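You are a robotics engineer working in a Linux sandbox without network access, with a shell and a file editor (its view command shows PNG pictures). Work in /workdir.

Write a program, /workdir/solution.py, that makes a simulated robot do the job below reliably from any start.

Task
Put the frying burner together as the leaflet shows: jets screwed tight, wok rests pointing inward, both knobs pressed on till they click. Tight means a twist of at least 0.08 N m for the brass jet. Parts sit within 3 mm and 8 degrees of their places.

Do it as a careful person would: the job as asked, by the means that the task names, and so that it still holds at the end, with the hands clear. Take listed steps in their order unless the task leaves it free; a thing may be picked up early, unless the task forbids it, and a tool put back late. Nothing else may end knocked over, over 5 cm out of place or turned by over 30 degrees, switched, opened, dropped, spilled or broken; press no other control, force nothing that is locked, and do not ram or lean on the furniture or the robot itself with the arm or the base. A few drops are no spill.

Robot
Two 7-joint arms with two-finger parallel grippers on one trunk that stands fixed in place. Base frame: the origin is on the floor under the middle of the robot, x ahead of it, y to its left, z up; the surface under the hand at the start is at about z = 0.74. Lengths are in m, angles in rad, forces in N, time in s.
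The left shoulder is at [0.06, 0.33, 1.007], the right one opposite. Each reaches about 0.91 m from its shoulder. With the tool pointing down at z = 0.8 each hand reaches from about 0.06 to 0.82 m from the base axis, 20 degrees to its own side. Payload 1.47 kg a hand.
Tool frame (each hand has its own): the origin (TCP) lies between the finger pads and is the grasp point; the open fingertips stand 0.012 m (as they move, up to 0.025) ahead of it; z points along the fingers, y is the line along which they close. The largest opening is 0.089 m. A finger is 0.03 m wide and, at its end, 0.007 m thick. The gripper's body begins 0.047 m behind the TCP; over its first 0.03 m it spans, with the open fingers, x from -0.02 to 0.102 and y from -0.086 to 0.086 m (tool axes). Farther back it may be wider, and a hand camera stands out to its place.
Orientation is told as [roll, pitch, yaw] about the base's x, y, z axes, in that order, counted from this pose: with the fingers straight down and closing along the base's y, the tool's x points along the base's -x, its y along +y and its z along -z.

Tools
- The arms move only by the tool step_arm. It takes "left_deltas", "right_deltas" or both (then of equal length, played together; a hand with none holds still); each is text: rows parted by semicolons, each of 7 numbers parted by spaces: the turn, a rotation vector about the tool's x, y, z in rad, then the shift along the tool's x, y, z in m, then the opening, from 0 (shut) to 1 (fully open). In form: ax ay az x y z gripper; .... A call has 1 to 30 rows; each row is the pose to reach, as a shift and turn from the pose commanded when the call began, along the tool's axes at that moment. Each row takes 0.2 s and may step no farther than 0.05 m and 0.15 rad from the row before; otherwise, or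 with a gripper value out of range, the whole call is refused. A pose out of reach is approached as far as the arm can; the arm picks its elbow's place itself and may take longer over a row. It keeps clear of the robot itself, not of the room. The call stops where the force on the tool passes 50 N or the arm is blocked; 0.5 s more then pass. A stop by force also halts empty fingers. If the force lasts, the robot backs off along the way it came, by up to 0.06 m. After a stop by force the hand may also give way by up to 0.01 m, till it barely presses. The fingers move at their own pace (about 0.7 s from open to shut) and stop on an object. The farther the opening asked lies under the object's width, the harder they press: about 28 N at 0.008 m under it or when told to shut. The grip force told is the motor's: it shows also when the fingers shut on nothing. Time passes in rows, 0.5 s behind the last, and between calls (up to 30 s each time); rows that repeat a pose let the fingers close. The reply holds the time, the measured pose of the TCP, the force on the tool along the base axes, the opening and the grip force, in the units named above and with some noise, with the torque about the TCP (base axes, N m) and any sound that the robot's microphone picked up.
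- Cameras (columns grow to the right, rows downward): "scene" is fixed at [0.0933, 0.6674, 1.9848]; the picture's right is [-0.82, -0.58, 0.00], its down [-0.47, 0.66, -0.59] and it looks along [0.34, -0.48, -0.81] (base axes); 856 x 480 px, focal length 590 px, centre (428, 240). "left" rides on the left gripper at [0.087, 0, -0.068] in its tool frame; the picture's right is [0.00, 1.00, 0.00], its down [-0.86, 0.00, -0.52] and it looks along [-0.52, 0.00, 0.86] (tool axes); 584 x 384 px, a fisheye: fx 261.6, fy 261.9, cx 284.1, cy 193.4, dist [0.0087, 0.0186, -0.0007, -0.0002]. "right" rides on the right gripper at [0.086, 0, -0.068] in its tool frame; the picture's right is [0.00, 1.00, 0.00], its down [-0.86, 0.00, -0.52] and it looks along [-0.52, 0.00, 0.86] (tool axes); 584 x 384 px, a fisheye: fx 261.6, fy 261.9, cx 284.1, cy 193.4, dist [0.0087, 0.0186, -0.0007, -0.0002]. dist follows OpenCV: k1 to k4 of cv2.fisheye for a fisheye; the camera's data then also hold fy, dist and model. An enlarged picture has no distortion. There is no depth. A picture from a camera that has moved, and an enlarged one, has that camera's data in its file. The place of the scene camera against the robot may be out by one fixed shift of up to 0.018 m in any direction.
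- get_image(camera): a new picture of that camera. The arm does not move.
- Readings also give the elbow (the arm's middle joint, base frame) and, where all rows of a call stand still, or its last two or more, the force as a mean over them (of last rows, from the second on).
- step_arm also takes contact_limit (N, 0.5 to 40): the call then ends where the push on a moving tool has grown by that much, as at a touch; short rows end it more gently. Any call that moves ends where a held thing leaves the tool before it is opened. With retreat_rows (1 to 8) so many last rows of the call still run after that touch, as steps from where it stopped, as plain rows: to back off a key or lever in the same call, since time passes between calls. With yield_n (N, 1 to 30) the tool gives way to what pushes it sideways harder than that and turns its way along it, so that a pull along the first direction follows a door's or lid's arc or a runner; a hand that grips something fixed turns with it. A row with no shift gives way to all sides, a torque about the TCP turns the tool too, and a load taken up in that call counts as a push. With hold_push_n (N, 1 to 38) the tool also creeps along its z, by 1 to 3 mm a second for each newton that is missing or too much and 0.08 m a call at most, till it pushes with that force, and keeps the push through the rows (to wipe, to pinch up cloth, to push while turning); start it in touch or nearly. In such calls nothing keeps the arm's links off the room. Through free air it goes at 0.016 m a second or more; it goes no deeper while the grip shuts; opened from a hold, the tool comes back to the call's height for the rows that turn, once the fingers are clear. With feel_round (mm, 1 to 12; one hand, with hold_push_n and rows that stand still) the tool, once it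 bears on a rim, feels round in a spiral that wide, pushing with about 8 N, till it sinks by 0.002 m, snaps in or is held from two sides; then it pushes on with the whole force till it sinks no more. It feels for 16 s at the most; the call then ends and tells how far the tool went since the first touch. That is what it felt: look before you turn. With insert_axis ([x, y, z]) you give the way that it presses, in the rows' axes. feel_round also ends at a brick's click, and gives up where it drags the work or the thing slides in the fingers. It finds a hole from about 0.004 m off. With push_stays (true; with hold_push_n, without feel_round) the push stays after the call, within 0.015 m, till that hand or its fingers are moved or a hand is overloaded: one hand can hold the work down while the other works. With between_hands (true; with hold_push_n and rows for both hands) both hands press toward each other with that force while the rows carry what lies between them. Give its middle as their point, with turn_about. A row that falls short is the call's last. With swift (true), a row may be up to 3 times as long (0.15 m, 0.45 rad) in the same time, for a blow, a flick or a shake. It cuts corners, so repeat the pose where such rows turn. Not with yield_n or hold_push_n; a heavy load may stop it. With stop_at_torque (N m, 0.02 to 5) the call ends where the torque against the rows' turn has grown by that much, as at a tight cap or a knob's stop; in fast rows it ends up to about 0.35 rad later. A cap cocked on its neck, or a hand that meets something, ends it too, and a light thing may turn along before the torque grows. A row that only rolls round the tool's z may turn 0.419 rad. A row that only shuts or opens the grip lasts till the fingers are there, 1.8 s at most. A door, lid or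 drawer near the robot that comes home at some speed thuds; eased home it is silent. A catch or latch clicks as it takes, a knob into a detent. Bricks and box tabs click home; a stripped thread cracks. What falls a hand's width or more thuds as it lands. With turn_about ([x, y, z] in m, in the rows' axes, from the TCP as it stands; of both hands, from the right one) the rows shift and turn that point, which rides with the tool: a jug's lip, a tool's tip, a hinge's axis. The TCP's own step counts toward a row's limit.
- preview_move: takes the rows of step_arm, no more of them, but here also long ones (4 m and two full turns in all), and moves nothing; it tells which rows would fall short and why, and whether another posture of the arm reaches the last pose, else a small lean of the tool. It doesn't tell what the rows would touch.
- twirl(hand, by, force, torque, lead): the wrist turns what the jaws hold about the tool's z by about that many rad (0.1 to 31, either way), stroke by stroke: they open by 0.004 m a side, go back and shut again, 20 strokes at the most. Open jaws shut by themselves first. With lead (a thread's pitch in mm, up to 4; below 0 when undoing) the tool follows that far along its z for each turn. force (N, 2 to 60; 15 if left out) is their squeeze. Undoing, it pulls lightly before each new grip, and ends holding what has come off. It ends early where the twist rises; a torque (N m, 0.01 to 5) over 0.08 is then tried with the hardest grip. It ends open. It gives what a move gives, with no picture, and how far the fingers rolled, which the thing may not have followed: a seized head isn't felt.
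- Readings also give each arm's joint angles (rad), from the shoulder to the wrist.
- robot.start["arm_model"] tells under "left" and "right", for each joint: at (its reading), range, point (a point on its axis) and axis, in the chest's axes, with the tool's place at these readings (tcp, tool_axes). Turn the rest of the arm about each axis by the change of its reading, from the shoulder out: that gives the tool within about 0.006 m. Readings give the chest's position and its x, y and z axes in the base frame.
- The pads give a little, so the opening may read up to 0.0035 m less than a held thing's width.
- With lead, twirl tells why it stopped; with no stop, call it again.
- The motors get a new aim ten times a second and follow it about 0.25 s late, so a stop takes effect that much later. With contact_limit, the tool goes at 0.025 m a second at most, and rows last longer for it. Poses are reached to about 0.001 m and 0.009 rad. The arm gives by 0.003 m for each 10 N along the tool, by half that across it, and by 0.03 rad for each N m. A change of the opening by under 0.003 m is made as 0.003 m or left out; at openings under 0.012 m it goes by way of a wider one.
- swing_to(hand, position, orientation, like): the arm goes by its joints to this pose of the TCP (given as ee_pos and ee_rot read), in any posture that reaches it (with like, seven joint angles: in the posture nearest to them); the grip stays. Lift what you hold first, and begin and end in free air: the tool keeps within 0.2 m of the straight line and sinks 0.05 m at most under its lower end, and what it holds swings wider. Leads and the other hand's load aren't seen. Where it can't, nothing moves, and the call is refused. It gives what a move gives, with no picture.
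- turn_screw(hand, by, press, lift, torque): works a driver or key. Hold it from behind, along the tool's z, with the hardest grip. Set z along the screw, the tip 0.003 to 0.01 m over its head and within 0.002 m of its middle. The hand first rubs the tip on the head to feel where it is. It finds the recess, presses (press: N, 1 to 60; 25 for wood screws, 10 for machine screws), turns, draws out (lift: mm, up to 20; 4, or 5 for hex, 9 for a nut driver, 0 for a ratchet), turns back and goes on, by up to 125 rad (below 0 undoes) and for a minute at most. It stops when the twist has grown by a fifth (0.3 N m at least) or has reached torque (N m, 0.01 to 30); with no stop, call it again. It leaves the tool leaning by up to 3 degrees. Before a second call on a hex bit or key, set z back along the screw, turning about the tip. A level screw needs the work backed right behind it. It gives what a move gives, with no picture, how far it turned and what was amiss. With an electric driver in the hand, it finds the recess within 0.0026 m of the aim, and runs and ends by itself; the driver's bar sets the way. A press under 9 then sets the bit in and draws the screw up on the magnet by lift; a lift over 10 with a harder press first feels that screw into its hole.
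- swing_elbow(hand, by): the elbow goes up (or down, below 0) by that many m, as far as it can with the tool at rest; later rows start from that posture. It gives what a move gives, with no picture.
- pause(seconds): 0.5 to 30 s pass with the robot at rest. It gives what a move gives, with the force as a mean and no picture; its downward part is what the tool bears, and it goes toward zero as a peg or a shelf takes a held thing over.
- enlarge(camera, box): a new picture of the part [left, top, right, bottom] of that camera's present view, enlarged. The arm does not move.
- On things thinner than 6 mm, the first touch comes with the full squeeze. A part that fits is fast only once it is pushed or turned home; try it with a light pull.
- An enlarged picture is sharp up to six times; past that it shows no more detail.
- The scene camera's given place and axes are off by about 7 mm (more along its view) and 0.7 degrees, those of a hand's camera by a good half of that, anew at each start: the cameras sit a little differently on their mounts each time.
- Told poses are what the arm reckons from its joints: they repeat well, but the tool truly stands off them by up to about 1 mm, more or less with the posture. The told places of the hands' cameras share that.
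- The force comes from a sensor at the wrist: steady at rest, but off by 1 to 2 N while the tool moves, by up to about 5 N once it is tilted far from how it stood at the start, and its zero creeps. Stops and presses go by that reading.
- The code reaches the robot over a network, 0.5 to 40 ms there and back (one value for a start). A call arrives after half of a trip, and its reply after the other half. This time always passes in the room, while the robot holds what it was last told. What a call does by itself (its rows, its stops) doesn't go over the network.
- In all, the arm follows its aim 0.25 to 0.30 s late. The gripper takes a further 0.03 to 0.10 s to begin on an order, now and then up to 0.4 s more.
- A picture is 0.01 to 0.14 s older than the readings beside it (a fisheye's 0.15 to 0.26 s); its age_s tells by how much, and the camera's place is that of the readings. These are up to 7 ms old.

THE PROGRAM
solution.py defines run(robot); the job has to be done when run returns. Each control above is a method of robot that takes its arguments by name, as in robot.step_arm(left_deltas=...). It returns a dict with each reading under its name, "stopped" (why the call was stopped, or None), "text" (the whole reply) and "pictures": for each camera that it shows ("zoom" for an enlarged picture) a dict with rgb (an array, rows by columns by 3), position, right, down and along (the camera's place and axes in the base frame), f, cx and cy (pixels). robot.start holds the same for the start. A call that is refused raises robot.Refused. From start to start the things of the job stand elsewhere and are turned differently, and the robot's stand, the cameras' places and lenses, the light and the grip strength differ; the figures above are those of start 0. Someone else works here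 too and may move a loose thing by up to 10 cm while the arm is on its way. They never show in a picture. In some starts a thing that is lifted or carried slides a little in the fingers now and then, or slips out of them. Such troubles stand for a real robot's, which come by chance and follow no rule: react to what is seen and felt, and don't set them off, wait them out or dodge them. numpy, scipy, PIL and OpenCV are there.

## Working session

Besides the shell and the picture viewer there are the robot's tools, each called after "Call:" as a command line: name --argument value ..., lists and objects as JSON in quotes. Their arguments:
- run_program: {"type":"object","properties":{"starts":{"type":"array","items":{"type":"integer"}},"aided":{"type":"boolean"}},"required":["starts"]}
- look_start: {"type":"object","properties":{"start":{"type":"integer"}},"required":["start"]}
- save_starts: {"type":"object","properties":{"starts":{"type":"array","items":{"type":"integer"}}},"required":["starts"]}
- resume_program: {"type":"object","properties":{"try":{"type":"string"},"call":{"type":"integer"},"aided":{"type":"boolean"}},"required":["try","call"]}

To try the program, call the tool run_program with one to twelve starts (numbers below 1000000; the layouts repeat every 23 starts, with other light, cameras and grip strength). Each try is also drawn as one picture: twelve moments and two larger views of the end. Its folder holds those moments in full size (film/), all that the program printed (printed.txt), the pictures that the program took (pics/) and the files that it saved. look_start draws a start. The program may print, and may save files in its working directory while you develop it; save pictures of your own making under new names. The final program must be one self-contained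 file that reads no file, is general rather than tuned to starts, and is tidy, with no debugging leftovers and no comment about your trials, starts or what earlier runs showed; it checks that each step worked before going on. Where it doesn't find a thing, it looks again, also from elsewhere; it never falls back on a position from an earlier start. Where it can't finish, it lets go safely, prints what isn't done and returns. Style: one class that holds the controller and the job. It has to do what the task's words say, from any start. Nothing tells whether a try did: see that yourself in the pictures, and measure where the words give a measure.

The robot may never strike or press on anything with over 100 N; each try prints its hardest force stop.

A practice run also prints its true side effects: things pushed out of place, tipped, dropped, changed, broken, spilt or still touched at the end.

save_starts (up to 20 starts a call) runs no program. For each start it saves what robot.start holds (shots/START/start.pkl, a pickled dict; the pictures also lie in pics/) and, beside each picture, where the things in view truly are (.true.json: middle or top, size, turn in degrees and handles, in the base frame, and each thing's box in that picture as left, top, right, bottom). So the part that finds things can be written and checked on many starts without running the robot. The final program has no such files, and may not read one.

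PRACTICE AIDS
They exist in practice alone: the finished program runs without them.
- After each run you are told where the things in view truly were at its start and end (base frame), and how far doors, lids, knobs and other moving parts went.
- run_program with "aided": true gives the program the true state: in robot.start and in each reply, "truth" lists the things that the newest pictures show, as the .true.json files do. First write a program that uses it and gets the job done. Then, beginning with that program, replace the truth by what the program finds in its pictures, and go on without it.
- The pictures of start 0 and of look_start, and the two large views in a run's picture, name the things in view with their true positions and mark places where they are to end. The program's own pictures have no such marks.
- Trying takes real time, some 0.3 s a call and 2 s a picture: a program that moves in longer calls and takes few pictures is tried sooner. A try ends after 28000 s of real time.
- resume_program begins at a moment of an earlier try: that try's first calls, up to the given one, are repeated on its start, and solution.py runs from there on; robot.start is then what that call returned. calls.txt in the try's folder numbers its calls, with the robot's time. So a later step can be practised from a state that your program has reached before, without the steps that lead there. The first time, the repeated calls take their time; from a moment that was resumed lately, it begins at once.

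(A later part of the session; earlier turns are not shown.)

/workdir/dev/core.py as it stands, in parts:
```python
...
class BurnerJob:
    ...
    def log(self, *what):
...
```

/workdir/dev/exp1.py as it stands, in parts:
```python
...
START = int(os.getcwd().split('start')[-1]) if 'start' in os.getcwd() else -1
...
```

Call:
run_program --starts '[0,1,2,3,4,5,6,7,8,9,10,11]' --aided true

```text
start 0: the program ran to its end; ended at 442 s after 328 calls; force stops 0; side effects: none; picture: runs/016_start0/film.png
truly, at the start (base frame, m): fibre seal middle [0.519, 0.186, 0.744], turned -91.0 degrees; burner head middle [0.643, 0.168, 0.766], turned -56.0 degrees; flame spreader middle [0.445, 0.173, 0.755], turned -84.0 degrees; wind shield middle [0.601, 0.407, 0.76], turned -17.0 degrees; wok rest middle [0.394, -0.277, 0.781], turned -72.0 degrees; wok rest middle [0.64, -0.226, 0.781], turned -86.0 degrees; wok rest middle [0.811, -0.35, 0.781], turned 18.0 degrees; wok rest middle [0.515, -0.427, 0.781], turned -148.0 degrees; brass jet middle [0.724, -0.251, 0.755], turned 45.0 degrees; brass jet middle [0.722, -0.481, 0.755], turned -43.0 degrees; brass jet middle [0.368, -0.177, 0.755], turned -176.0 degrees; brass jet middle [0.469, -0.354, 0.748], turned -13.0 degrees; brass jet middle [0.744, -0.209, 0.755], turned -112.0 degrees; brass jet middle [0.365, -0.385, 0.755], turned 6.0 degrees; red valve knob middle [0.425, 0.005, 0.756], turned -73.0 degrees; black valve knob middle [0.513, 0.252, 0.756], turned 85.0 degrees
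truly, at the end (base frame, m): burner head middle [0.665, -0.02, 0.824], turned -90.0 degrees; flame spreader middle [0.665, -0.019, 0.849], turned -115.0 degrees; wind shield middle [0.601, 0.407, 0.76], turned -17.0 degrees; wok rest middle [0.394, -0.277, 0.781], turned -72.0 degrees; wok rest middle [0.64, -0.226, 0.781], turned -86.0 degrees; wok rest middle [0.811, -0.35, 0.781], turned 18.0 degrees; wok rest middle [0.515, -0.427, 0.781], turned -148.0 degrees; brass jet middle [0.724, -0.251, 0.755], turned 45.0 degrees; brass jet middle [0.722, -0.481, 0.755], turned -43.0 degrees; brass jet middle [0.368, -0.177, 0.755], turned -176.0 degrees; brass jet middle [0.345, 0.204, 0.748], turned -109.0 degrees; brass jet middle [0.744, -0.209, 0.755], turned -112.0 degrees; brass jet middle [0.365, -0.385, 0.755], turned 6.0 degrees; red valve knob middle [0.425, 0.005, 0.756], turned -73.0 degrees; black valve knob middle [0.513, 0.252, 0.756], turned 85.0 degrees; jet rack middle [0.525, -0.254, 0.748], turned -95.0 degrees
Setback: the hand did not get to the jet.
Setback: the hand did not get to the jet.
Not done: jet.

start 1: the program ran to its end; ended at 496 s after 371 calls; force stops 0; side effects: none; picture: runs/016_start1/film.png
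truly, at the start (base frame, m): fibre seal middle [0.42, 0.004, 0.744], turned 41.0 degrees; burner head middle [0.675, 0.193, 0.766], turned 32.0 degrees; flame spreader middle [0.375, 0.097, 0.755], turned -36.0 degrees; wind shield middle [0.733, 0.408, 0.76], turned 54.0 degrees; wok rest middle [0.711, -0.405, 0.781], turned 12.0 degrees; wok rest middle [0.379, -0.212, 0.781], turned 4.0 degrees; wok rest middle [0.623, -0.488, 0.781], turned 101.0 degrees; wok rest middle [0.812, -0.34, 0.781], turned 102.0 degrees; brass jet middle [0.411, -0.162, 0.755], turned -178.0 degrees; brass jet middle [0.489, -0.251, 0.755], turned -120.0 degrees; brass jet middle [0.573, -0.17, 0.763], turned 82.0 degrees; brass jet middle [0.615, -0.274, 0.763], turned 148.0 degrees; brass jet middle [0.467, 0.022, 0.749], turned 131.0 degrees; brass jet middle [0.718, -0.277, 0.755], turned -168.0 degrees; red valve knob middle [0.619, -0.334, 0.756], turned 140.0 degrees; black valve knob middle [0.529, 0.132, 0.756], turned -31.0 degrees
truly, at the end (base frame, m): burner head middle [0.665, -0.019, 0.824], turned 30.0 degrees; flame spreader middle [0.666, -0.019, 0.849], turned -57.0 degrees; wind shield middle [0.733, 0.408, 0.76], turned 54.0 degrees; wok rest middle [0.711, -0.405, 0.781], turned 12.0 degrees; wok rest middle [0.379, -0.212, 0.781], turned 4.0 degrees; wok rest middle [0.623, -0.488, 0.781], turned 101.0 degrees; wok rest middle [0.812, -0.34, 0.781], turned 102.0 degrees; brass jet middle [0.411, -0.162, 0.755], turned -178.0 degrees; brass jet middle [0.489, -0.251, 0.755], turned -120.0 degrees; brass jet middle [0.573, -0.17, 0.763], turned 82.0 degrees; brass jet middle [0.615, -0.274, 0.763], turned 148.0 degrees; brass jet middle [0.345, -0.091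, 0.748], turned -148.0 degrees; brass jet middle [0.718, -0.277, 0.755], turned -168.0 degrees; red valve knob middle [0.619, -0.334, 0.756], turned 140.0 degrees; black valve knob middle [0.529, 0.132, 0.756], turned -31.0 degrees
Setback: the spreader is not where it was.
Not done: jet.

start 2: the program ran to its end; ended at 474 s after 361 calls; force stops 0; side effects: none; picture: runs/016_start2/film.png
truly, at the start (base frame, m): fibre seal middle [0.456, 0.086, 0.744], turned -121.0 degrees; burner head middle [0.723, 0.218, 0.766], turned -84.0 degrees; flame spreader middle [0.513, 0.251, 0.755], turned -98.0 degrees; wind shield middle [0.627, 0.438, 0.76], turned 90.0 degrees; wok rest middle [0.725, -0.258, 0.781], turned -153.0 degrees; wok rest middle [0.586, -0.381, 0.781], turned 28.0 degrees; wok rest middle [0.807, -0.334, 0.781], turned 45.0 degrees; wok rest middle [0.779, -0.166, 0.781], turned -97.0 degrees; brass jet middle [0.584, -0.097, 0.755], turned -66.0 degrees; brass jet middle [0.523, -0.152, 0.755], turned -116.0 degrees; brass jet middle [0.487, -0.279, 0.755], turned 81.0 degrees; brass jet middle [0.499, -0.07, 0.755], turned -1.0 degrees; brass jet middle [0.581, -0.26, 0.763], turned 163.0 degrees; brass jet middle [0.631, -0.107, 0.748], turned 120.0 degrees; red valve knob middle [0.389, -0.036, 0.756], turned -151.0 degrees; black valve knob middle [0.444, 0.212, 0.756], turned 128.0 degrees
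truly, at the end (base frame, m): burner head middle [0.715, 0.031, 0.824], turned -90.0 degrees; flame spreader middle [0.716, 0.031, 0.849], turned -88.0 degrees; wind shield middle [0.627, 0.438, 0.76], turned 90.0 degrees; wok rest middle [0.725, -0.258, 0.781], turned -153.0 degrees; wok rest middle [0.586, -0.381, 0.781], turned 28.0 degrees; wok rest middle [0.807, -0.334, 0.781], turned 45.0 degrees; wok rest middle [0.779, -0.166, 0.781], turned -97.0 degrees; brass jet middle [0.584, -0.097, 0.755], turned -66.0 degrees; brass jet middle [0.523, -0.152, 0.755], turned -116.0 degrees; brass jet middle [0.487, -0.279, 0.755], turned 81.0 degrees; brass jet middle [0.499, -0.07, 0.755], turned -1.0 degrees; brass jet middle [0.581, -0.26, 0.763], turned 163.0 degrees; brass jet middle [0.4, -0.213, 0.748], turned 32.0 degrees; red valve knob middle [0.389, -0.036, 0.756], turned -151.0 degrees; black valve knob middle [0.444, 0.212, 0.756], turned 128.0 degrees
Setback: the spreader is not where it was.
Not done: jet.

start 3: the program ran to its end; ended at 549 s after 359 calls; force stops 0; side effects: none; picture: runs/016_start3/film.png
truly, at the start (base frame, m): fibre seal middle [0.477, 0.152, 0.744], turned 175.0 degrees; burner head middle [0.694, 0.154, 0.766], turned 20.0 degrees; flame spreader middle [0.435, 0.039, 0.755], turned 109.0 degrees; wind shield middle [0.653, 0.334, 0.76], turned 103.0 degrees; wok rest middle [0.512, -0.398, 0.781], turned -104.0 degrees; wok rest middle [0.411, -0.403, 0.781], turned -37.0 degrees; wok rest middle [0.711, -0.181, 0.781], turned 0.0 degrees; wok rest middle [0.399, -0.205, 0.781], turned 31.0 degrees; brass jet middle [0.695, -0.295, 0.755], turned -8.0 degrees; brass jet middle [0.609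, -0.184, 0.755], turned -129.0 degrees; brass jet middle [0.354, -0.073, 0.755], turned 152.0 degrees; brass jet middle [0.655, -0.268, 0.755], turned -62.0 degrees; brass jet middle [0.699, -0.248, 0.755], turned -38.0 degrees; brass jet middle [0.634, -0.386, 0.755], turned 41.0 degrees; red valve knob middle [0.526, -0.126, 0.756], turned 133.0 degrees; black valve knob middle [0.433, -0.038, 0.756], turned 105.0 degrees
truly, at the end (base frame, m): burner head middle [0.665, -0.02, 0.824], turned 25.0 degrees; flame spreader middle [0.435, 0.039, 0.755], turned 109.0 degrees; wind shield middle [0.653, 0.334, 0.76], turned 103.0 degrees; wok rest middle [0.512, -0.398, 0.781], turned -104.0 degrees; wok rest middle [0.411, -0.403, 0.781], turned -37.0 degrees; wok rest middle [0.711, -0.181, 0.781], turned 0.0 degrees; wok rest middle [0.399, -0.205, 0.781], turned 31.0 degrees; brass jet middle [0.695, -0.295, 0.755], turned -8.0 degrees; brass jet middle [0.609, -0.184, 0.755], turned -129.0 degrees; brass jet middle [0.701, -0.003, 0.828], turned -169.0 degrees; brass jet middle [0.698, -0.043, 0.828], turned -66.0 degrees; brass jet middle [0.699, -0.248, 0.755], turned -38.0 degrees; brass jet middle [0.634, -0.386, 0.755], turned 41.0 degrees; red valve knob middle [0.526, -0.126, 0.756], turned 133.0 degrees; jet rack middle [0.53, -0.275, 0.748], turned -90.0 degrees
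Setback: the jet does not get tight.
The burner is put together.

start 4: the program ran to its end; ended at 404 s after 284 calls; force stops 0; side effects: none; picture: runs/016_start4/film.png
truly, at the start (base frame, m): fibre seal middle [0.332, -0.124, 0.744], turned -113.0 degrees; burner head middle [0.7, 0.11, 0.766], turned 49.0 degrees; flame spreader middle [0.365, 0.003, 0.755], turned 29.0 degrees; wind shield middle [0.673, 0.309, 0.76], turned 152.0 degrees; wok rest middle [0.666, -0.521, 0.781], turned 87.0 degrees; wok rest middle [0.555, -0.474, 0.781], turned -148.0 degrees; wok rest middle [0.427, -0.327, 0.781], turned 84.0 degrees; wok rest middle [0.679, -0.306, 0.781], turned 27.0 degrees; brass jet middle [0.69, -0.399, 0.755], turned -65.0 degrees; brass jet middle [0.754, -0.425, 0.755], turned -177.0 degrees; brass jet middle [0.643, -0.245, 0.755], turned 157.0 degrees; brass jet middle [0.51, 0.016, 0.755], turned 149.0 degrees; brass jet middle [0.377, -0.336, 0.755], turned -60.0 degrees; brass jet middle [0.702, -0.256, 0.755], turned -80.0 degrees; red valve knob middle [0.635, -0.399, 0.756], turned 131.0 degrees; black valve knob middle [0.504, 0.155, 0.756], turned -16.0 degrees
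truly, at the end (base frame, m): burner head middle [0.665, -0.069, 0.824], turned 28.0 degrees; flame spreader middle [0.365, 0.003, 0.755], turned 29.0 degrees; wind shield middle [0.673, 0.309, 0.76], turned 152.0 degrees; wok rest middle [0.666, -0.521, 0.781], turned 87.0 degrees; wok rest middle [0.555, -0.474, 0.781], turned -148.0 degrees; wok rest middle [0.427, -0.327, 0.781], turned 84.0 degrees; wok rest middle [0.679, -0.306, 0.781], turned 27.0 degrees; brass jet middle [0.699, -0.091, 0.828], turned -78.0 degrees; brass jet middle [0.841, -0.439, 0.755], turned -174.0 degrees; brass jet middle [0.643, -0.245, 0.755], turned 157.0 degrees; brass jet middle [0.701, -0.051, 0.828], turned 117.0 degrees; brass jet middle [0.377, -0.336, 0.755], turned -60.0 degrees; brass jet middle [0.702, -0.256, 0.755], turned -80.0 degrees; red valve knob middle [0.635, -0.399, 0.756], turned 131.0 degrees; black valve knob middle [0.504, 0.155, 0.756], turned -16.0 degrees; jet rack middle [0.53, -0.325, 0.748], turned -90.0 degrees
Setback: the jet is not where it was.
The burner is put together.

start 5: the program ran to its end; ended at 433 s after 352 calls; force stops 0; side effects: none; picture: runs/016_start5/film.png
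truly, at the start (base frame, m): fibre seal middle [0.726, 0.189, 0.744], turned 76.0 degrees; burner head middle [0.635, 0.064, 0.766], turned -93.0 degrees; flame spreader middle [0.352, 0.014, 0.755], turned 131.0 degrees; wind shield middle [0.493, 0.32, 0.76], turned -119.0 degrees; wok rest middle [0.655, -0.276, 0.781], turned -137.0 degrees; wok rest middle [0.481, -0.23, 0.781], turned -95.0 degrees; wok rest middle [0.747, -0.287, 0.781], turned -116.0 degrees; wok rest middle [0.311, -0.287, 0.781], turned -178.0 degrees; brass jet middle [0.433, -0.403, 0.755], turned 34.0 degrees; brass jet middle [0.515, -0.428, 0.748], turned 89.0 degrees; brass jet middle [0.644, -0.562, 0.755], turned 54.0 degrees; brass jet middle [0.782, -0.466, 0.755], turned 85.0 degrees; brass jet middle [0.599, -0.524, 0.755], turned 122.0 degrees; brass jet middle [0.699, -0.51, 0.755], turned -52.0 degrees; red valve knob middle [0.427, -0.495, 0.756], turned -180.0 degrees; black valve knob middle [0.338, -0.223, 0.756], turned -9.0 degrees
truly, at the end (base frame, m): fibre seal middle [0.665, -0.12, 0.794], turned 31.0 degrees; burner head middle [0.665, -0.12, 0.824], turned -90.0 degrees; flame spreader middle [0.664, -0.12, 0.849], turned 105.0 degrees; wind shield middle [0.493, 0.32, 0.76], turned -119.0 degrees; wok rest middle [0.655, -0.276, 0.781], turned -137.0 degrees; wok rest middle [0.481, -0.23, 0.781], turned -95.0 degrees; wok rest middle [0.747, -0.287, 0.781], turned -116.0 degrees; wok rest middle [0.311, -0.287, 0.781], turned -178.0 degrees; brass jet middle [0.433, -0.403, 0.755], turned 34.0 degrees; brass jet middle [0.699, -0.1, 0.831], turned -105.0 degrees; brass jet middle [0.644, -0.562, 0.755], turned 54.0 degrees; brass jet middle [0.782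, -0.466, 0.755], turned 85.0 degrees; brass jet middle [0.599, -0.524, 0.755], turned 122.0 degrees; brass jet middle [0.699, -0.51, 0.755], turned -52.0 degrees; red valve knob middle [0.427, -0.495, 0.756], turned -180.0 degrees; black valve knob middle [0.338, -0.223, 0.756], turned -9.0 degrees
Not done: jet.

start 6: the program ran to its end; ended at 490 s after 403 calls; force stops 0; side effects: none; picture: runs/016_start6/film.png
truly, at the start (base frame, m): fibre seal middle [0.489, 0.233, 0.744], turned -13.0 degrees; burner head middle [0.637, 0.139, 0.766], turned -27.0 degrees; flame spreader middle [0.814, 0.355, 0.755], turned -51.0 degrees; wind shield middle [0.569, 0.423, 0.76], turned -4.0 degrees; wok rest middle [0.689, -0.29, 0.781], turned -77.0 degrees; wok rest middle [0.64, -0.388, 0.781], turned -28.0 degrees; wok rest middle [0.601, -0.48, 0.781], turned -5.0 degrees; wok rest middle [0.685, -0.154, 0.781], turned -1.0 degrees; brass jet middle [0.492, 0.065, 0.755], turned 131.0 degrees; brass jet middle [0.35, -0.003, 0.755], turned 157.0 degrees; brass jet middle [0.554, -0.286, 0.763], turned 106.0 degrees; brass jet middle [0.515, -0.408, 0.755], turned -128.0 degrees; brass jet middle [0.452, -0.115, 0.755], turned 71.0 degrees; brass jet middle [0.431, -0.185, 0.755], turned -5.0 degrees; red valve knob middle [0.437, 0.025, 0.756], turned -97.0 degrees; black valve knob middle [0.594, 0.291, 0.756], turned 149.0 degrees
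truly, at the end (base frame, m): burner head middle [0.665, -0.02, 0.824], turned -30.0 degrees; flame spreader middle [0.666, -0.02, 0.849], turned -82.0 degrees; wind shield middle [0.666, -0.02, 0.81], turned -51.0 degrees; wok rest middle [0.728, 0.042, 0.831], turned 46.0 degrees; wok rest middle [0.727, -0.082, 0.831], turned -45.0 degrees; wok rest middle [0.602, 0.043, 0.831], turned 136.0 degrees; wok rest middle [0.603, -0.082, 0.831], turned -135.0 degrees; brass jet middle [0.35, -0.003, 0.755], turned 157.0 degrees; brass jet middle [0.554, -0.286, 0.763], turned 106.0 degrees; brass jet middle [0.515, -0.408, 0.755], turned -128.0 degrees; brass jet middle [0.452, -0.115, 0.755], turned 71.0 degrees; brass jet middle [0.431, -0.185, 0.755], turned -5.0 degrees; red valve knob middle [0.517, 0.007, 0.792], turned -67.0 degrees; black valve knob middle [0.517, -0.047, 0.792], turned 86.0 degrees; jet rack middle [0.537, -0.277, 0.748], turned -89.0 degrees
The burner is put together.

start 7: the program ran to its end; ended at 470 s after 385 calls; force stops 0; side effects: none; picture: runs/016_start7/film.png
truly, at the start (base frame, m): fibre seal middle [0.441, 0.417, 0.744], turned 144.0 degrees; burner head middle [0.642, 0.216, 0.766], turned -36.0 degrees; flame spreader middle [0.494, 0.263, 0.755], turned -163.0 degrees; wind shield middle [0.613, 0.48, 0.76], turned 98.0 degrees; wok rest middle [0.663, -0.086, 0.781], turned 123.0 degrees; wok rest middle [0.795, -0.242, 0.781], turned 173.0 degrees; wok rest middle [0.539, -0.363, 0.781], turned 101.0 degrees; wok rest middle [0.699, -0.164, 0.781], turned 164.0 degrees; brass jet middle [0.621, -0.365, 0.755], turned 117.0 degrees; brass jet middle [0.592, -0.276, 0.755], turned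 86.0 degrees; brass jet middle [0.392, -0.277, 0.755], turned -155.0 degrees; brass jet middle [0.416, -0.057, 0.755], turned 172.0 degrees; brass jet middle [0.451, -0.014, 0.755], turned -80.0 degrees; brass jet middle [0.767, -0.079, 0.755], turned -84.0 degrees; red valve knob middle [0.41, -0.2, 0.756], turned -138.0 degrees; black valve knob middle [0.605, 0.347, 0.756], turned -20.0 degrees
truly, at the end (base frame, m): burner head middle [0.666, 0.08, 0.824], turned -30.0 degrees; flame spreader middle [0.666, 0.08, 0.849], turned -177.0 degrees; wind shield middle [0.665, 0.08, 0.81], turned 64.0 degrees; wok rest middle [0.603, 0.018, 0.831], turned -135.0 degrees; wok rest middle [0.603, 0.143, 0.831], turned 135.0 degrees; brass jet middle [0.621, -0.365, 0.755], turned 117.0 degrees; brass jet middle [0.592, -0.276, 0.755], turned 86.0 degrees; brass jet middle [0.392, -0.277, 0.755], turned -155.0 degrees; brass jet middle [0.416, -0.057, 0.755], turned 172.0 degrees; brass jet middle [0.451, -0.014, 0.755], turned -80.0 degrees; red valve knob middle [0.517, 0.107, 0.792], turned -98.0 degrees; black valve knob middle [0.517, 0.053, 0.792], turned -93.0 degrees
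The burner is put together.

start 8: the program ran to its end; ended at 653 s after 484 calls; force stops 0; side effects: none; picture: runs/016_start8/film.png
truly, at the start (base frame, m): fibre seal middle [0.685, 0.234, 0.744], turned 20.0 degrees; burner head middle [0.382, 0.068, 0.766], turned -159.0 degrees; flame spreader middle [0.516, 0.191, 0.755], turned 122.0 degrees; wind shield middle [0.709, 0.434, 0.76], turned -102.0 degrees; wok rest middle [0.785, -0.348, 0.781], turned -131.0 degrees; wok rest middle [0.624, -0.473, 0.781], turned 44.0 degrees; wok rest middle [0.674, -0.162, 0.781], turned 23.0 degrees; wok rest middle [0.467, -0.397, 0.781], turned -57.0 degrees; brass jet middle [0.564, -0.411, 0.755], turned 163.0 degrees; brass jet middle [0.55, -0.235, 0.763], turned -42.0 degrees; brass jet middle [0.748, -0.486, 0.755], turned 158.0 degrees; brass jet middle [0.386, -0.153, 0.755], turned -152.0 degrees; brass jet middle [0.678, -0.321, 0.755], turned -32.0 degrees; brass jet middle [0.832, -0.445, 0.755], turned -166.0 degrees; red valve knob middle [0.392, -0.096, 0.756], turned 117.0 degrees; black valve knob middle [0.381, 0.236, 0.756], turned -127.0 degrees
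truly, at the end (base frame, m): burner head middle [0.665, -0.02, 0.824], turned -150.0 degrees; flame spreader middle [0.665, -0.021, 0.849], turned 106.0 degrees; wind shield middle [0.665, -0.02, 0.81], turned -151.0 degrees; wok rest middle [0.602, -0.082, 0.831], turned -135.0 degrees; wok rest middle [0.727, 0.042, 0.831], turned 45.0 degrees; wok rest middle [0.603, 0.043, 0.831], turned 135.0 degrees; wok rest middle [0.727, -0.083, 0.831], turned -45.0 degrees; brass jet middle [0.564, -0.411, 0.755], turned 163.0 degrees; brass jet middle [0.55, -0.235, 0.763], turned -42.0 degrees; brass jet middle [0.748, -0.486, 0.755], turned 158.0 degrees; brass jet middle [0.386, -0.153, 0.755], turned -152.0 degrees; brass jet middle [0.678, -0.321, 0.755], turned -32.0 degrees; brass jet middle [0.832, -0.445, 0.755], turned -166.0 degrees; red valve knob middle [0.517, 0.007, 0.792], turned 152.0 degrees; black valve knob middle [0.517, -0.047, 0.792], turned 174.0 degrees; jet rack middle [0.524, -0.269, 0.748], turned -98.0 degrees
Setback: the rest does not go into its seat.
Setback: the rest does not sit right.
The burner is put together.

start 9: the program ran to its end; ended at 503 s after 405 calls; force stops 0; side effects: none; picture: runs/016_start9/film.png
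truly, at the start (base frame, m): fibre seal middle [0.399, 0.035, 0.744], turned -107.0 degrees; burner head middle [0.661, 0.112, 0.766], turned 38.0 degrees; flame spreader middle [0.353, 0.251, 0.755], turned -24.0 degrees; wind shield middle [0.64, 0.32, 0.76], turned -155.0 degrees; wok rest middle [0.573, -0.401, 0.781], turned -126.0 degrees; wok rest middle [0.845, -0.389, 0.781], turned 35.0 degrees; wok rest middle [0.678, -0.212, 0.781], turned -50.0 degrees; wok rest middle [0.802, -0.289, 0.781], turned 0.0 degrees; brass jet middle [0.507, -0.33, 0.755], turned -114.0 degrees; brass jet middle [0.592, -0.232, 0.763], turned -134.0 degrees; brass jet middle [0.646, -0.385, 0.755], turned 39.0 degrees; brass jet middle [0.451, -0.265, 0.755], turned -25.0 degrees; brass jet middle [0.366, -0.203, 0.755], turned 143.0 degrees; brass jet middle [0.633, -0.336, 0.755], turned -45.0 degrees; red valve knob middle [0.399, -0.05, 0.756], turned 55.0 degrees; black valve knob middle [0.434, -0.124, 0.756], turned -143.0 degrees
truly, at the end (base frame, m): burner head middle [0.665, -0.02, 0.824], turned 30.0 degrees; flame spreader middle [0.665, -0.02, 0.849], turned 80.0 degrees; wind shield middle [0.665, -0.021, 0.81], turned 175.0 degrees; wok rest middle [0.603, 0.042, 0.831], turned 136.0 degrees; wok rest middle [0.603, -0.082, 0.831], turned -134.0 degrees; wok rest middle [0.727, -0.081, 0.831], turned -45.0 degrees; wok rest middle [0.727, 0.043, 0.831], turned 44.0 degrees; brass jet middle [0.507, -0.33, 0.755], turned -114.0 degrees; brass jet middle [0.592, -0.232, 0.763], turned -134.0 degrees; brass jet middle [0.646, -0.385, 0.755], turned 39.0 degrees; brass jet middle [0.451, -0.265, 0.755], turned -25.0 degrees; brass jet middle [0.366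, -0.203, 0.755], turned 143.0 degrees; brass jet middle [0.633, -0.336, 0.755], turned -45.0 degrees; red valve knob middle [0.517, 0.007, 0.792], turned 9.0 degrees; black valve knob middle [0.517, -0.047, 0.792], turned -99.0 degrees
Setback: the red knob is not where it was.
The burner is put together.

start 10: the program ran to its end; ended at 512 s after 432 calls; force stops 0; side effects: none; picture: runs/016_start10/film.png
truly, at the start (base frame, m): fibre seal middle [0.52, 0.255, 0.744], turned 105.0 degrees; burner head middle [0.698, 0.161, 0.766], turned 27.0 degrees; flame spreader middle [0.365, 0.24, 0.755], turned 67.0 degrees; wind shield middle [0.674, 0.409, 0.76], turned 151.0 degrees; wok rest middle [0.362, -0.096, 0.781], turned -154.0 degrees; wok rest middle [0.584, -0.141, 0.781], turned -21.0 degrees; wok rest middle [0.578, -0.439, 0.781], turned 35.0 degrees; wok rest middle [0.872, -0.303, 0.781], turned 67.0 degrees; brass jet middle [0.715, -0.172, 0.755], turned 81.0 degrees; brass jet middle [0.513, -0.159, 0.755], turned 163.0 degrees; brass jet middle [0.683, -0.408, 0.755], turned -11.0 degrees; brass jet middle [0.618, -0.266, 0.755], turned 76.0 degrees; brass jet middle [0.39, -0.283, 0.755], turned 57.0 degrees; brass jet middle [0.678, -0.212, 0.755], turned -26.0 degrees; red valve knob middle [0.484, 0.049, 0.756], turned 81.0 degrees; black valve knob middle [0.417, 0.162, 0.756], turned -129.0 degrees
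truly, at the end (base frame, m): burner head middle [0.665, -0.02, 0.824], turned 30.0 degrees; flame spreader middle [0.665, -0.02, 0.849], turned 172.0 degrees; wind shield middle [0.665, -0.02, 0.81], turned 108.0 degrees; wok rest middle [0.727, -0.081, 0.831], turned -45.0 degrees; wok rest middle [0.603, 0.042, 0.831], turned 135.0 degrees; wok rest middle [0.728, 0.042, 0.831], turned 45.0 degrees; brass jet middle [0.715, -0.172, 0.755], turned 81.0 degrees; brass jet middle [0.513, -0.159, 0.755], turned 163.0 degrees; brass jet middle [0.683, -0.408, 0.755], turned -11.0 degrees; brass jet middle [0.618, -0.266, 0.755], turned 76.0 degrees; brass jet middle [0.39, -0.283, 0.755], turned 57.0 degrees; brass jet middle [0.678, -0.212, 0.755], turned -26.0 degrees; red valve knob middle [0.517, 0.007, 0.792], turned 55.0 degrees; black valve knob middle [0.517, -0.047, 0.792], turned -111.0 degrees; jet rack middle [0.53, -0.275, 0.748], turned -90.0 degrees
Setback: the rest does not sit right.
Setback: the rest does not sit right.
The burner is put together.

start 11: the program ran to its end; ended at 507 s after 413 calls; force stops 0; side effects: none; picture: runs/016_start11/film.png
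truly, at the start (base frame, m): fibre seal middle [0.441, 0.262, 0.744], turned 78.0 degrees; burner head middle [0.715, 0.176, 0.766], turned 113.0 degrees; flame spreader middle [0.559, 0.248, 0.755], turned -166.0 degrees; wind shield middle [0.727, 0.373, 0.76], turned -91.0 degrees; wok rest middle [0.515, 0.156, 0.781], turned -85.0 degrees; wok rest middle [0.686, -0.198, 0.781], turned 62.0 degrees; wok rest middle [0.604, -0.329, 0.781], turned -179.0 degrees; wok rest middle [0.889, -0.253, 0.781], turned -93.0 degrees; brass jet middle [0.764, -0.171, 0.755], turned -44.0 degrees; brass jet middle [0.467, -0.073, 0.755], turned -50.0 degrees; brass jet middle [0.411, 0.076, 0.755], turned -129.0 degrees; brass jet middle [0.589, -0.4, 0.755], turned 75.0 degrees; brass jet middle [0.394, -0.005, 0.755], turned -142.0 degrees; brass jet middle [0.669, -0.298, 0.755], turned 114.0 degrees; red valve knob middle [0.44, -0.221, 0.756], turned -170.0 degrees; black valve knob middle [0.567, 0.389, 0.756], turned 96.0 degrees
truly, at the end (base frame, m): burner head middle [0.665, 0.03, 0.824], turned 90.0 degrees; flame spreader middle [0.666, 0.03, 0.849], turned 179.0 degrees; wind shield middle [0.665, 0.029, 0.81], turned -120.0 degrees; wok rest middle [0.727, 0.092, 0.831], turned 45.0 degrees; wok rest middle [0.603, 0.093, 0.831], turned 135.0 degrees; wok rest middle [0.727, -0.032, 0.831], turned -45.0 degrees; wok rest middle [0.603, -0.033, 0.831], turned -135.0 degrees; brass jet middle [0.764, -0.171, 0.755], turned -44.0 degrees; brass jet middle [0.467, -0.073, 0.755], turned -50.0 degrees; brass jet middle [0.411, 0.076, 0.755], turned -129.0 degrees; brass jet middle [0.589, -0.4, 0.755], turned 75.0 degrees; brass jet middle [0.394, -0.005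, 0.755], turned -142.0 degrees; brass jet middle [0.669, -0.298, 0.755], turned 114.0 degrees; red valve knob middle [0.517, 0.057, 0.792], turned -124.0 degrees; black valve knob middle [0.517, 0.003, 0.792], turned 19.0 degrees
Setback: the rest does not sit right.
The burner is put together.
```

```bash
cd /workdir; cat > dev/lg.sh <<'EOF'
#!/bin/bash
# lg.sh RUN START from to [all]
awk -v a=$3 -v b=$4 '$1>=a && $1<=b' /workdir/runs/$1_start$2/log.txt | { [ -n "$5" ] && cat || grep -v "   \. "; } | sed -e "s/{'swift': True}/sw/; s/{'contact_limit': \([0-9]*\)}/cl\1/; s/true-est/te/; s/stopped in row/stop/; s/(left hand)//; s/(right hand)//; s/  */ /g" | cut -c1-${W:-135}
EOF
chmod +x dev/lg.sh; dev/lg.sh 016 0 180 400 | grep -v swung | head -40; echo; for i in 3 4; do grep -E " stroke | strokes |SETBACK" runs/016_start$i/log.txt | awk '{printf "%s ", ($2=="stroke")? $3"/"substr($4,1,1)"/"$5 : "\n"$0}'; done; grep "====" runs/016_start8/log.txt | tail -2
```

```text
 184.8 fit019 jet 0.81 moved 0.8 -0.4 0.0 -0.0 -0.1 0.6 te -1 -0 -0 tilt 91
 184.8 fit020 jet 0.81 moved 0.2 -0.3 0.0 -0.0 -0.0 -0.0 te -1 -0 -0 tilt 91
 189.2 fit021 jet 0.72 moved -0.5 0.3 -0.2 0.2 -0.1 -0.2 te 0 -0 0 tilt 91
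 190.5 gripped jet 0.0188 28.3 -0.5444
 191.5 fit022 jet 0.77 moved 1.5 -0.3 0.9 0.2 0.7 0.2 te -1 -0 -1 tilt 91
 205.0 put down jet 0.673 [358.1 194.4 748.5] -0.02118
 205.0 plan jet left relay 8.902 tilts 1 1 w 0.016 gaps 0.005 0.005 [342.5 209.8 768.3] [402.6 273.7 768.3]
 227.3 fit023 jet 0.79 moved -0.6 0.1 -0.1 0.2 0.2 1.2 te -0 -0 -0 tilt 91
 227.3 fit024 jet 0.79 moved -0.5 0.2 -0.1 0.2 0.2 0.7 te -0 -0 -0 tilt 91
 231.7 fit025 jet 0.69 moved 0.1 0.1 -0.3 -0.5 -0.8 -0.0 te -0 -0 0 tilt 91
 233.0 gripped jet 0.0188 28.1 -0.0845
 234.0 fit026 jet 0.66 moved 0.4 -0.0 0.7 0.3 0.4 -0.1 te -0 0 -0 tilt 91
 242.2 put down jet 0.6061 [424.3 267.9 748.5] -0.02118
 242.2 plan jet right relay 4.725 tilts 56 35 w 0.016 gaps 0.005 0.005 [392.7 276.7 767.6] [389.7 272.0 772.3]
 260.2 fit027 jet 0.53 moved -0.6 0.4 0.1 -27.5 7.8 -0.3 te -1 -0 -0 tilt 91
 260.2 fit028 jet 0.69 moved -0.3 -0.3 0.8 -0.0 -1.4 0.3 te -1 -0 1 tilt 91
 260.2 plan jet left relay 25 tilts 3 3 w 0.016 gaps 0.005 0.005 [402.3 274.1 767.4] [546.2 166.9 768.4]
 282.4 fit029 jet 0.71 moved 0.0 -0.4 0.2 0.2 1.5 0.6 te -1 0 0 tilt 91
 282.4 fit030 jet 0.71 moved -0.2 0.0 0.2 0.1 0.1 1.2 te -1 0 -0 tilt 91
 286.8 fit031 jet 0.69 moved 0.0 0.6 0.2 -0.3 -1.4 -0.1 te -1 -0 0 tilt 91
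 288.1 gripped jet 0.0188 27.7 -0.6598
 289.1 fit032 jet 0.70 moved 0.1 -0.3 0.3 0.0 1.4 -0.2 te -1 1 -0 tilt 91
 299.7 put down jet 0.6003 [567.9 160.8 748.5] -0.02118
 299.7 plan jet left relay 7.192 tilts 1 1 w 0.016 gaps 0.005 0.005 [546.9 167.1 768.3] [648.9 196.3 768.3]
 306.9 fit033 jet 0.74 moved -0.2 -0.2 0.1 0.1 0.0 1.3 te -1 0 -0 tilt 91
 306.9 fit034 jet 0.74 moved -0.2 0.1 0.0 0.1 0.0 1.4 te -1 0 -0 tilt 91
 311.3 fit035 jet 0.67 moved 0.2 0.4 -0.2 -0.8 -0.8 -0.0 te -1 -0 0 tilt 91
 312.6 gripped jet 0.0188 27.3 0.1607
 313.6 fit036 jet 0.68 moved 0.2 -0.3 0.5 0.5 0.8 -0.1 te -1 0 -1 tilt 91
 323.6 put down jet 0.6817 [643.5 175.9 748.5] -0.02118
 323.6 plan jet left relay 3.356 tilts 56 35 w 0.016 gaps 0.005 0.005 [652.7 207.4 767.6] [657.7 207.8 772.3]
 329.3 fit037 jet 0.48 moved 0.6 -0.3 0.5 6.1 31.0 0.3 te -1 0 0 tilt 91
 329.3 fit038 jet 0.61 moved -0.3 0.4 1.0 -1.7 0.1 0.2 te -1 0 1 tilt 91
 329.3 plan jet left relay 24.63 tilts 3 3 w 0.016 gaps 0.005 0.005 [649.5 197.5 767.3] [376.0 94.2 768.4]
 338.3 fit039 jet 0.76 moved 0.3 0.5 0.3 1.9 -0.3 -0.0 te -1 -0 -0 tilt 91
 338.3 fit040 jet 0.76 moved -0.3 0.2 0.2 0.3 -0.1 -0.3 te -1 -0 -0 tilt 91
 342.6 fit041 jet 0.74 moved -0.1 -0.1 -0.1 -0.6 0.3 -0.1 te -1 -0 0 tilt 91
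 343.9 gripped jet 0.0188 27.7 0.3592
 345.0 fit042 jet 0.69 moved 0.2 -0.3 0.7 0.3 -0.7 0.3 te 0 0 -1 tilt 91
 357.4 put down jet 0.6854 [393.0 77.5 748.5] -0.02118


 213.9 strokes left False 2.28 2.28/T/0 2.28/T/0 2.28/T/0 2.28/T/0 2.28/T/0 2.28/T/0 2.28/T/0 2.28/T/0 0.228/F/0 0.84/T/0.1466 
 371.5 strokes right False 2.88 2.88/T/0 2.88/T/0 2.88/T/0 2.88/T/0 2.88/T/0 2.88/T/0 1.267/F/0 0.84/T/0.03012 0/F/0 0.84/T/0.0398 0/F/0 0.84/T/0.07538 0.84/T/0.03849 0/F/0 0.84/T/0.04926 
 523.8 SETBACK the jet does not get tight 
 530.4 strokes right False 3 0/F/0 0.84/T/0.133 
 203.0 SETBACK the jet is not where it was 
 258.1 strokes right True 5.28 5.28/T/0 5.28/T/0 5.28/T/0 2.816/F/0 0.84/T/0.114 
 350.2 strokes right True 5.4 5.4/T/0 5.4/T/0 5.4/T/0 2.52/F/0 0.84/T/0.1422  562.6 (real 1048 cpu 55 MB 309) ==== seat red knob
 596.3 (real 1105 cpu 57 MB 309) ==== seat black knob
```

```bash
cd /workdir && wc -l dev/src/*.py && cat dev/build.sh dev/lg.sh
```

```text
  106 dev/src/00_head.py
  145 dev/src/10_geom.py
  196 dev/src/20_move.py
   53 dev/src/30_cam.py
  152 dev/src/40_fit.py
  154 dev/src/50_find.py
  228 dev/src/60_plan.py
  136 dev/src/65_survey.py
  168 dev/src/70_handle.py
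   93 dev/src/75_fasten.py
  118 dev/src/80_job.py
   65 dev/src/90_dev.py
    4 dev/src/95_dev.py
    7 dev/src/99_run.py
 1625 total
#!/bin/bash
# usage: dev/build.sh [final | experiment.py]  -> solution.py ; always refreshes dev/core.py
cd /workdir; cat dev/src/*.py > dev/core.py; cp dev/core.py solution.py
if [ "$1" = final ]; then cat $(ls dev/src/*.py | grep -v "9._dev") | grep -v '# DEV$' > solution.py
elif [ -n "$1" ]; then cat "$@" >> solution.py; fi
python3 -m py_compile solution.py && wc -l solution.py
#!/bin/bash
# lg.sh RUN START from to [all]
awk -v a=$3 -v b=$4 '$1>=a && $1<=b' /workdir/runs/$1_start$2/log.txt | { [ -n "$5" ] && cat || grep -v "   \. "; } | sed -e "s/{'swift': True}/sw/; s/{'contact_limit': \([0-9]*\)}/cl\1/; s/true-est/te/; s/stopped in row/stop/; s/(left hand)//; s/(right hand)//; s/  */ /g" | cut -c1-${W:-135}
```

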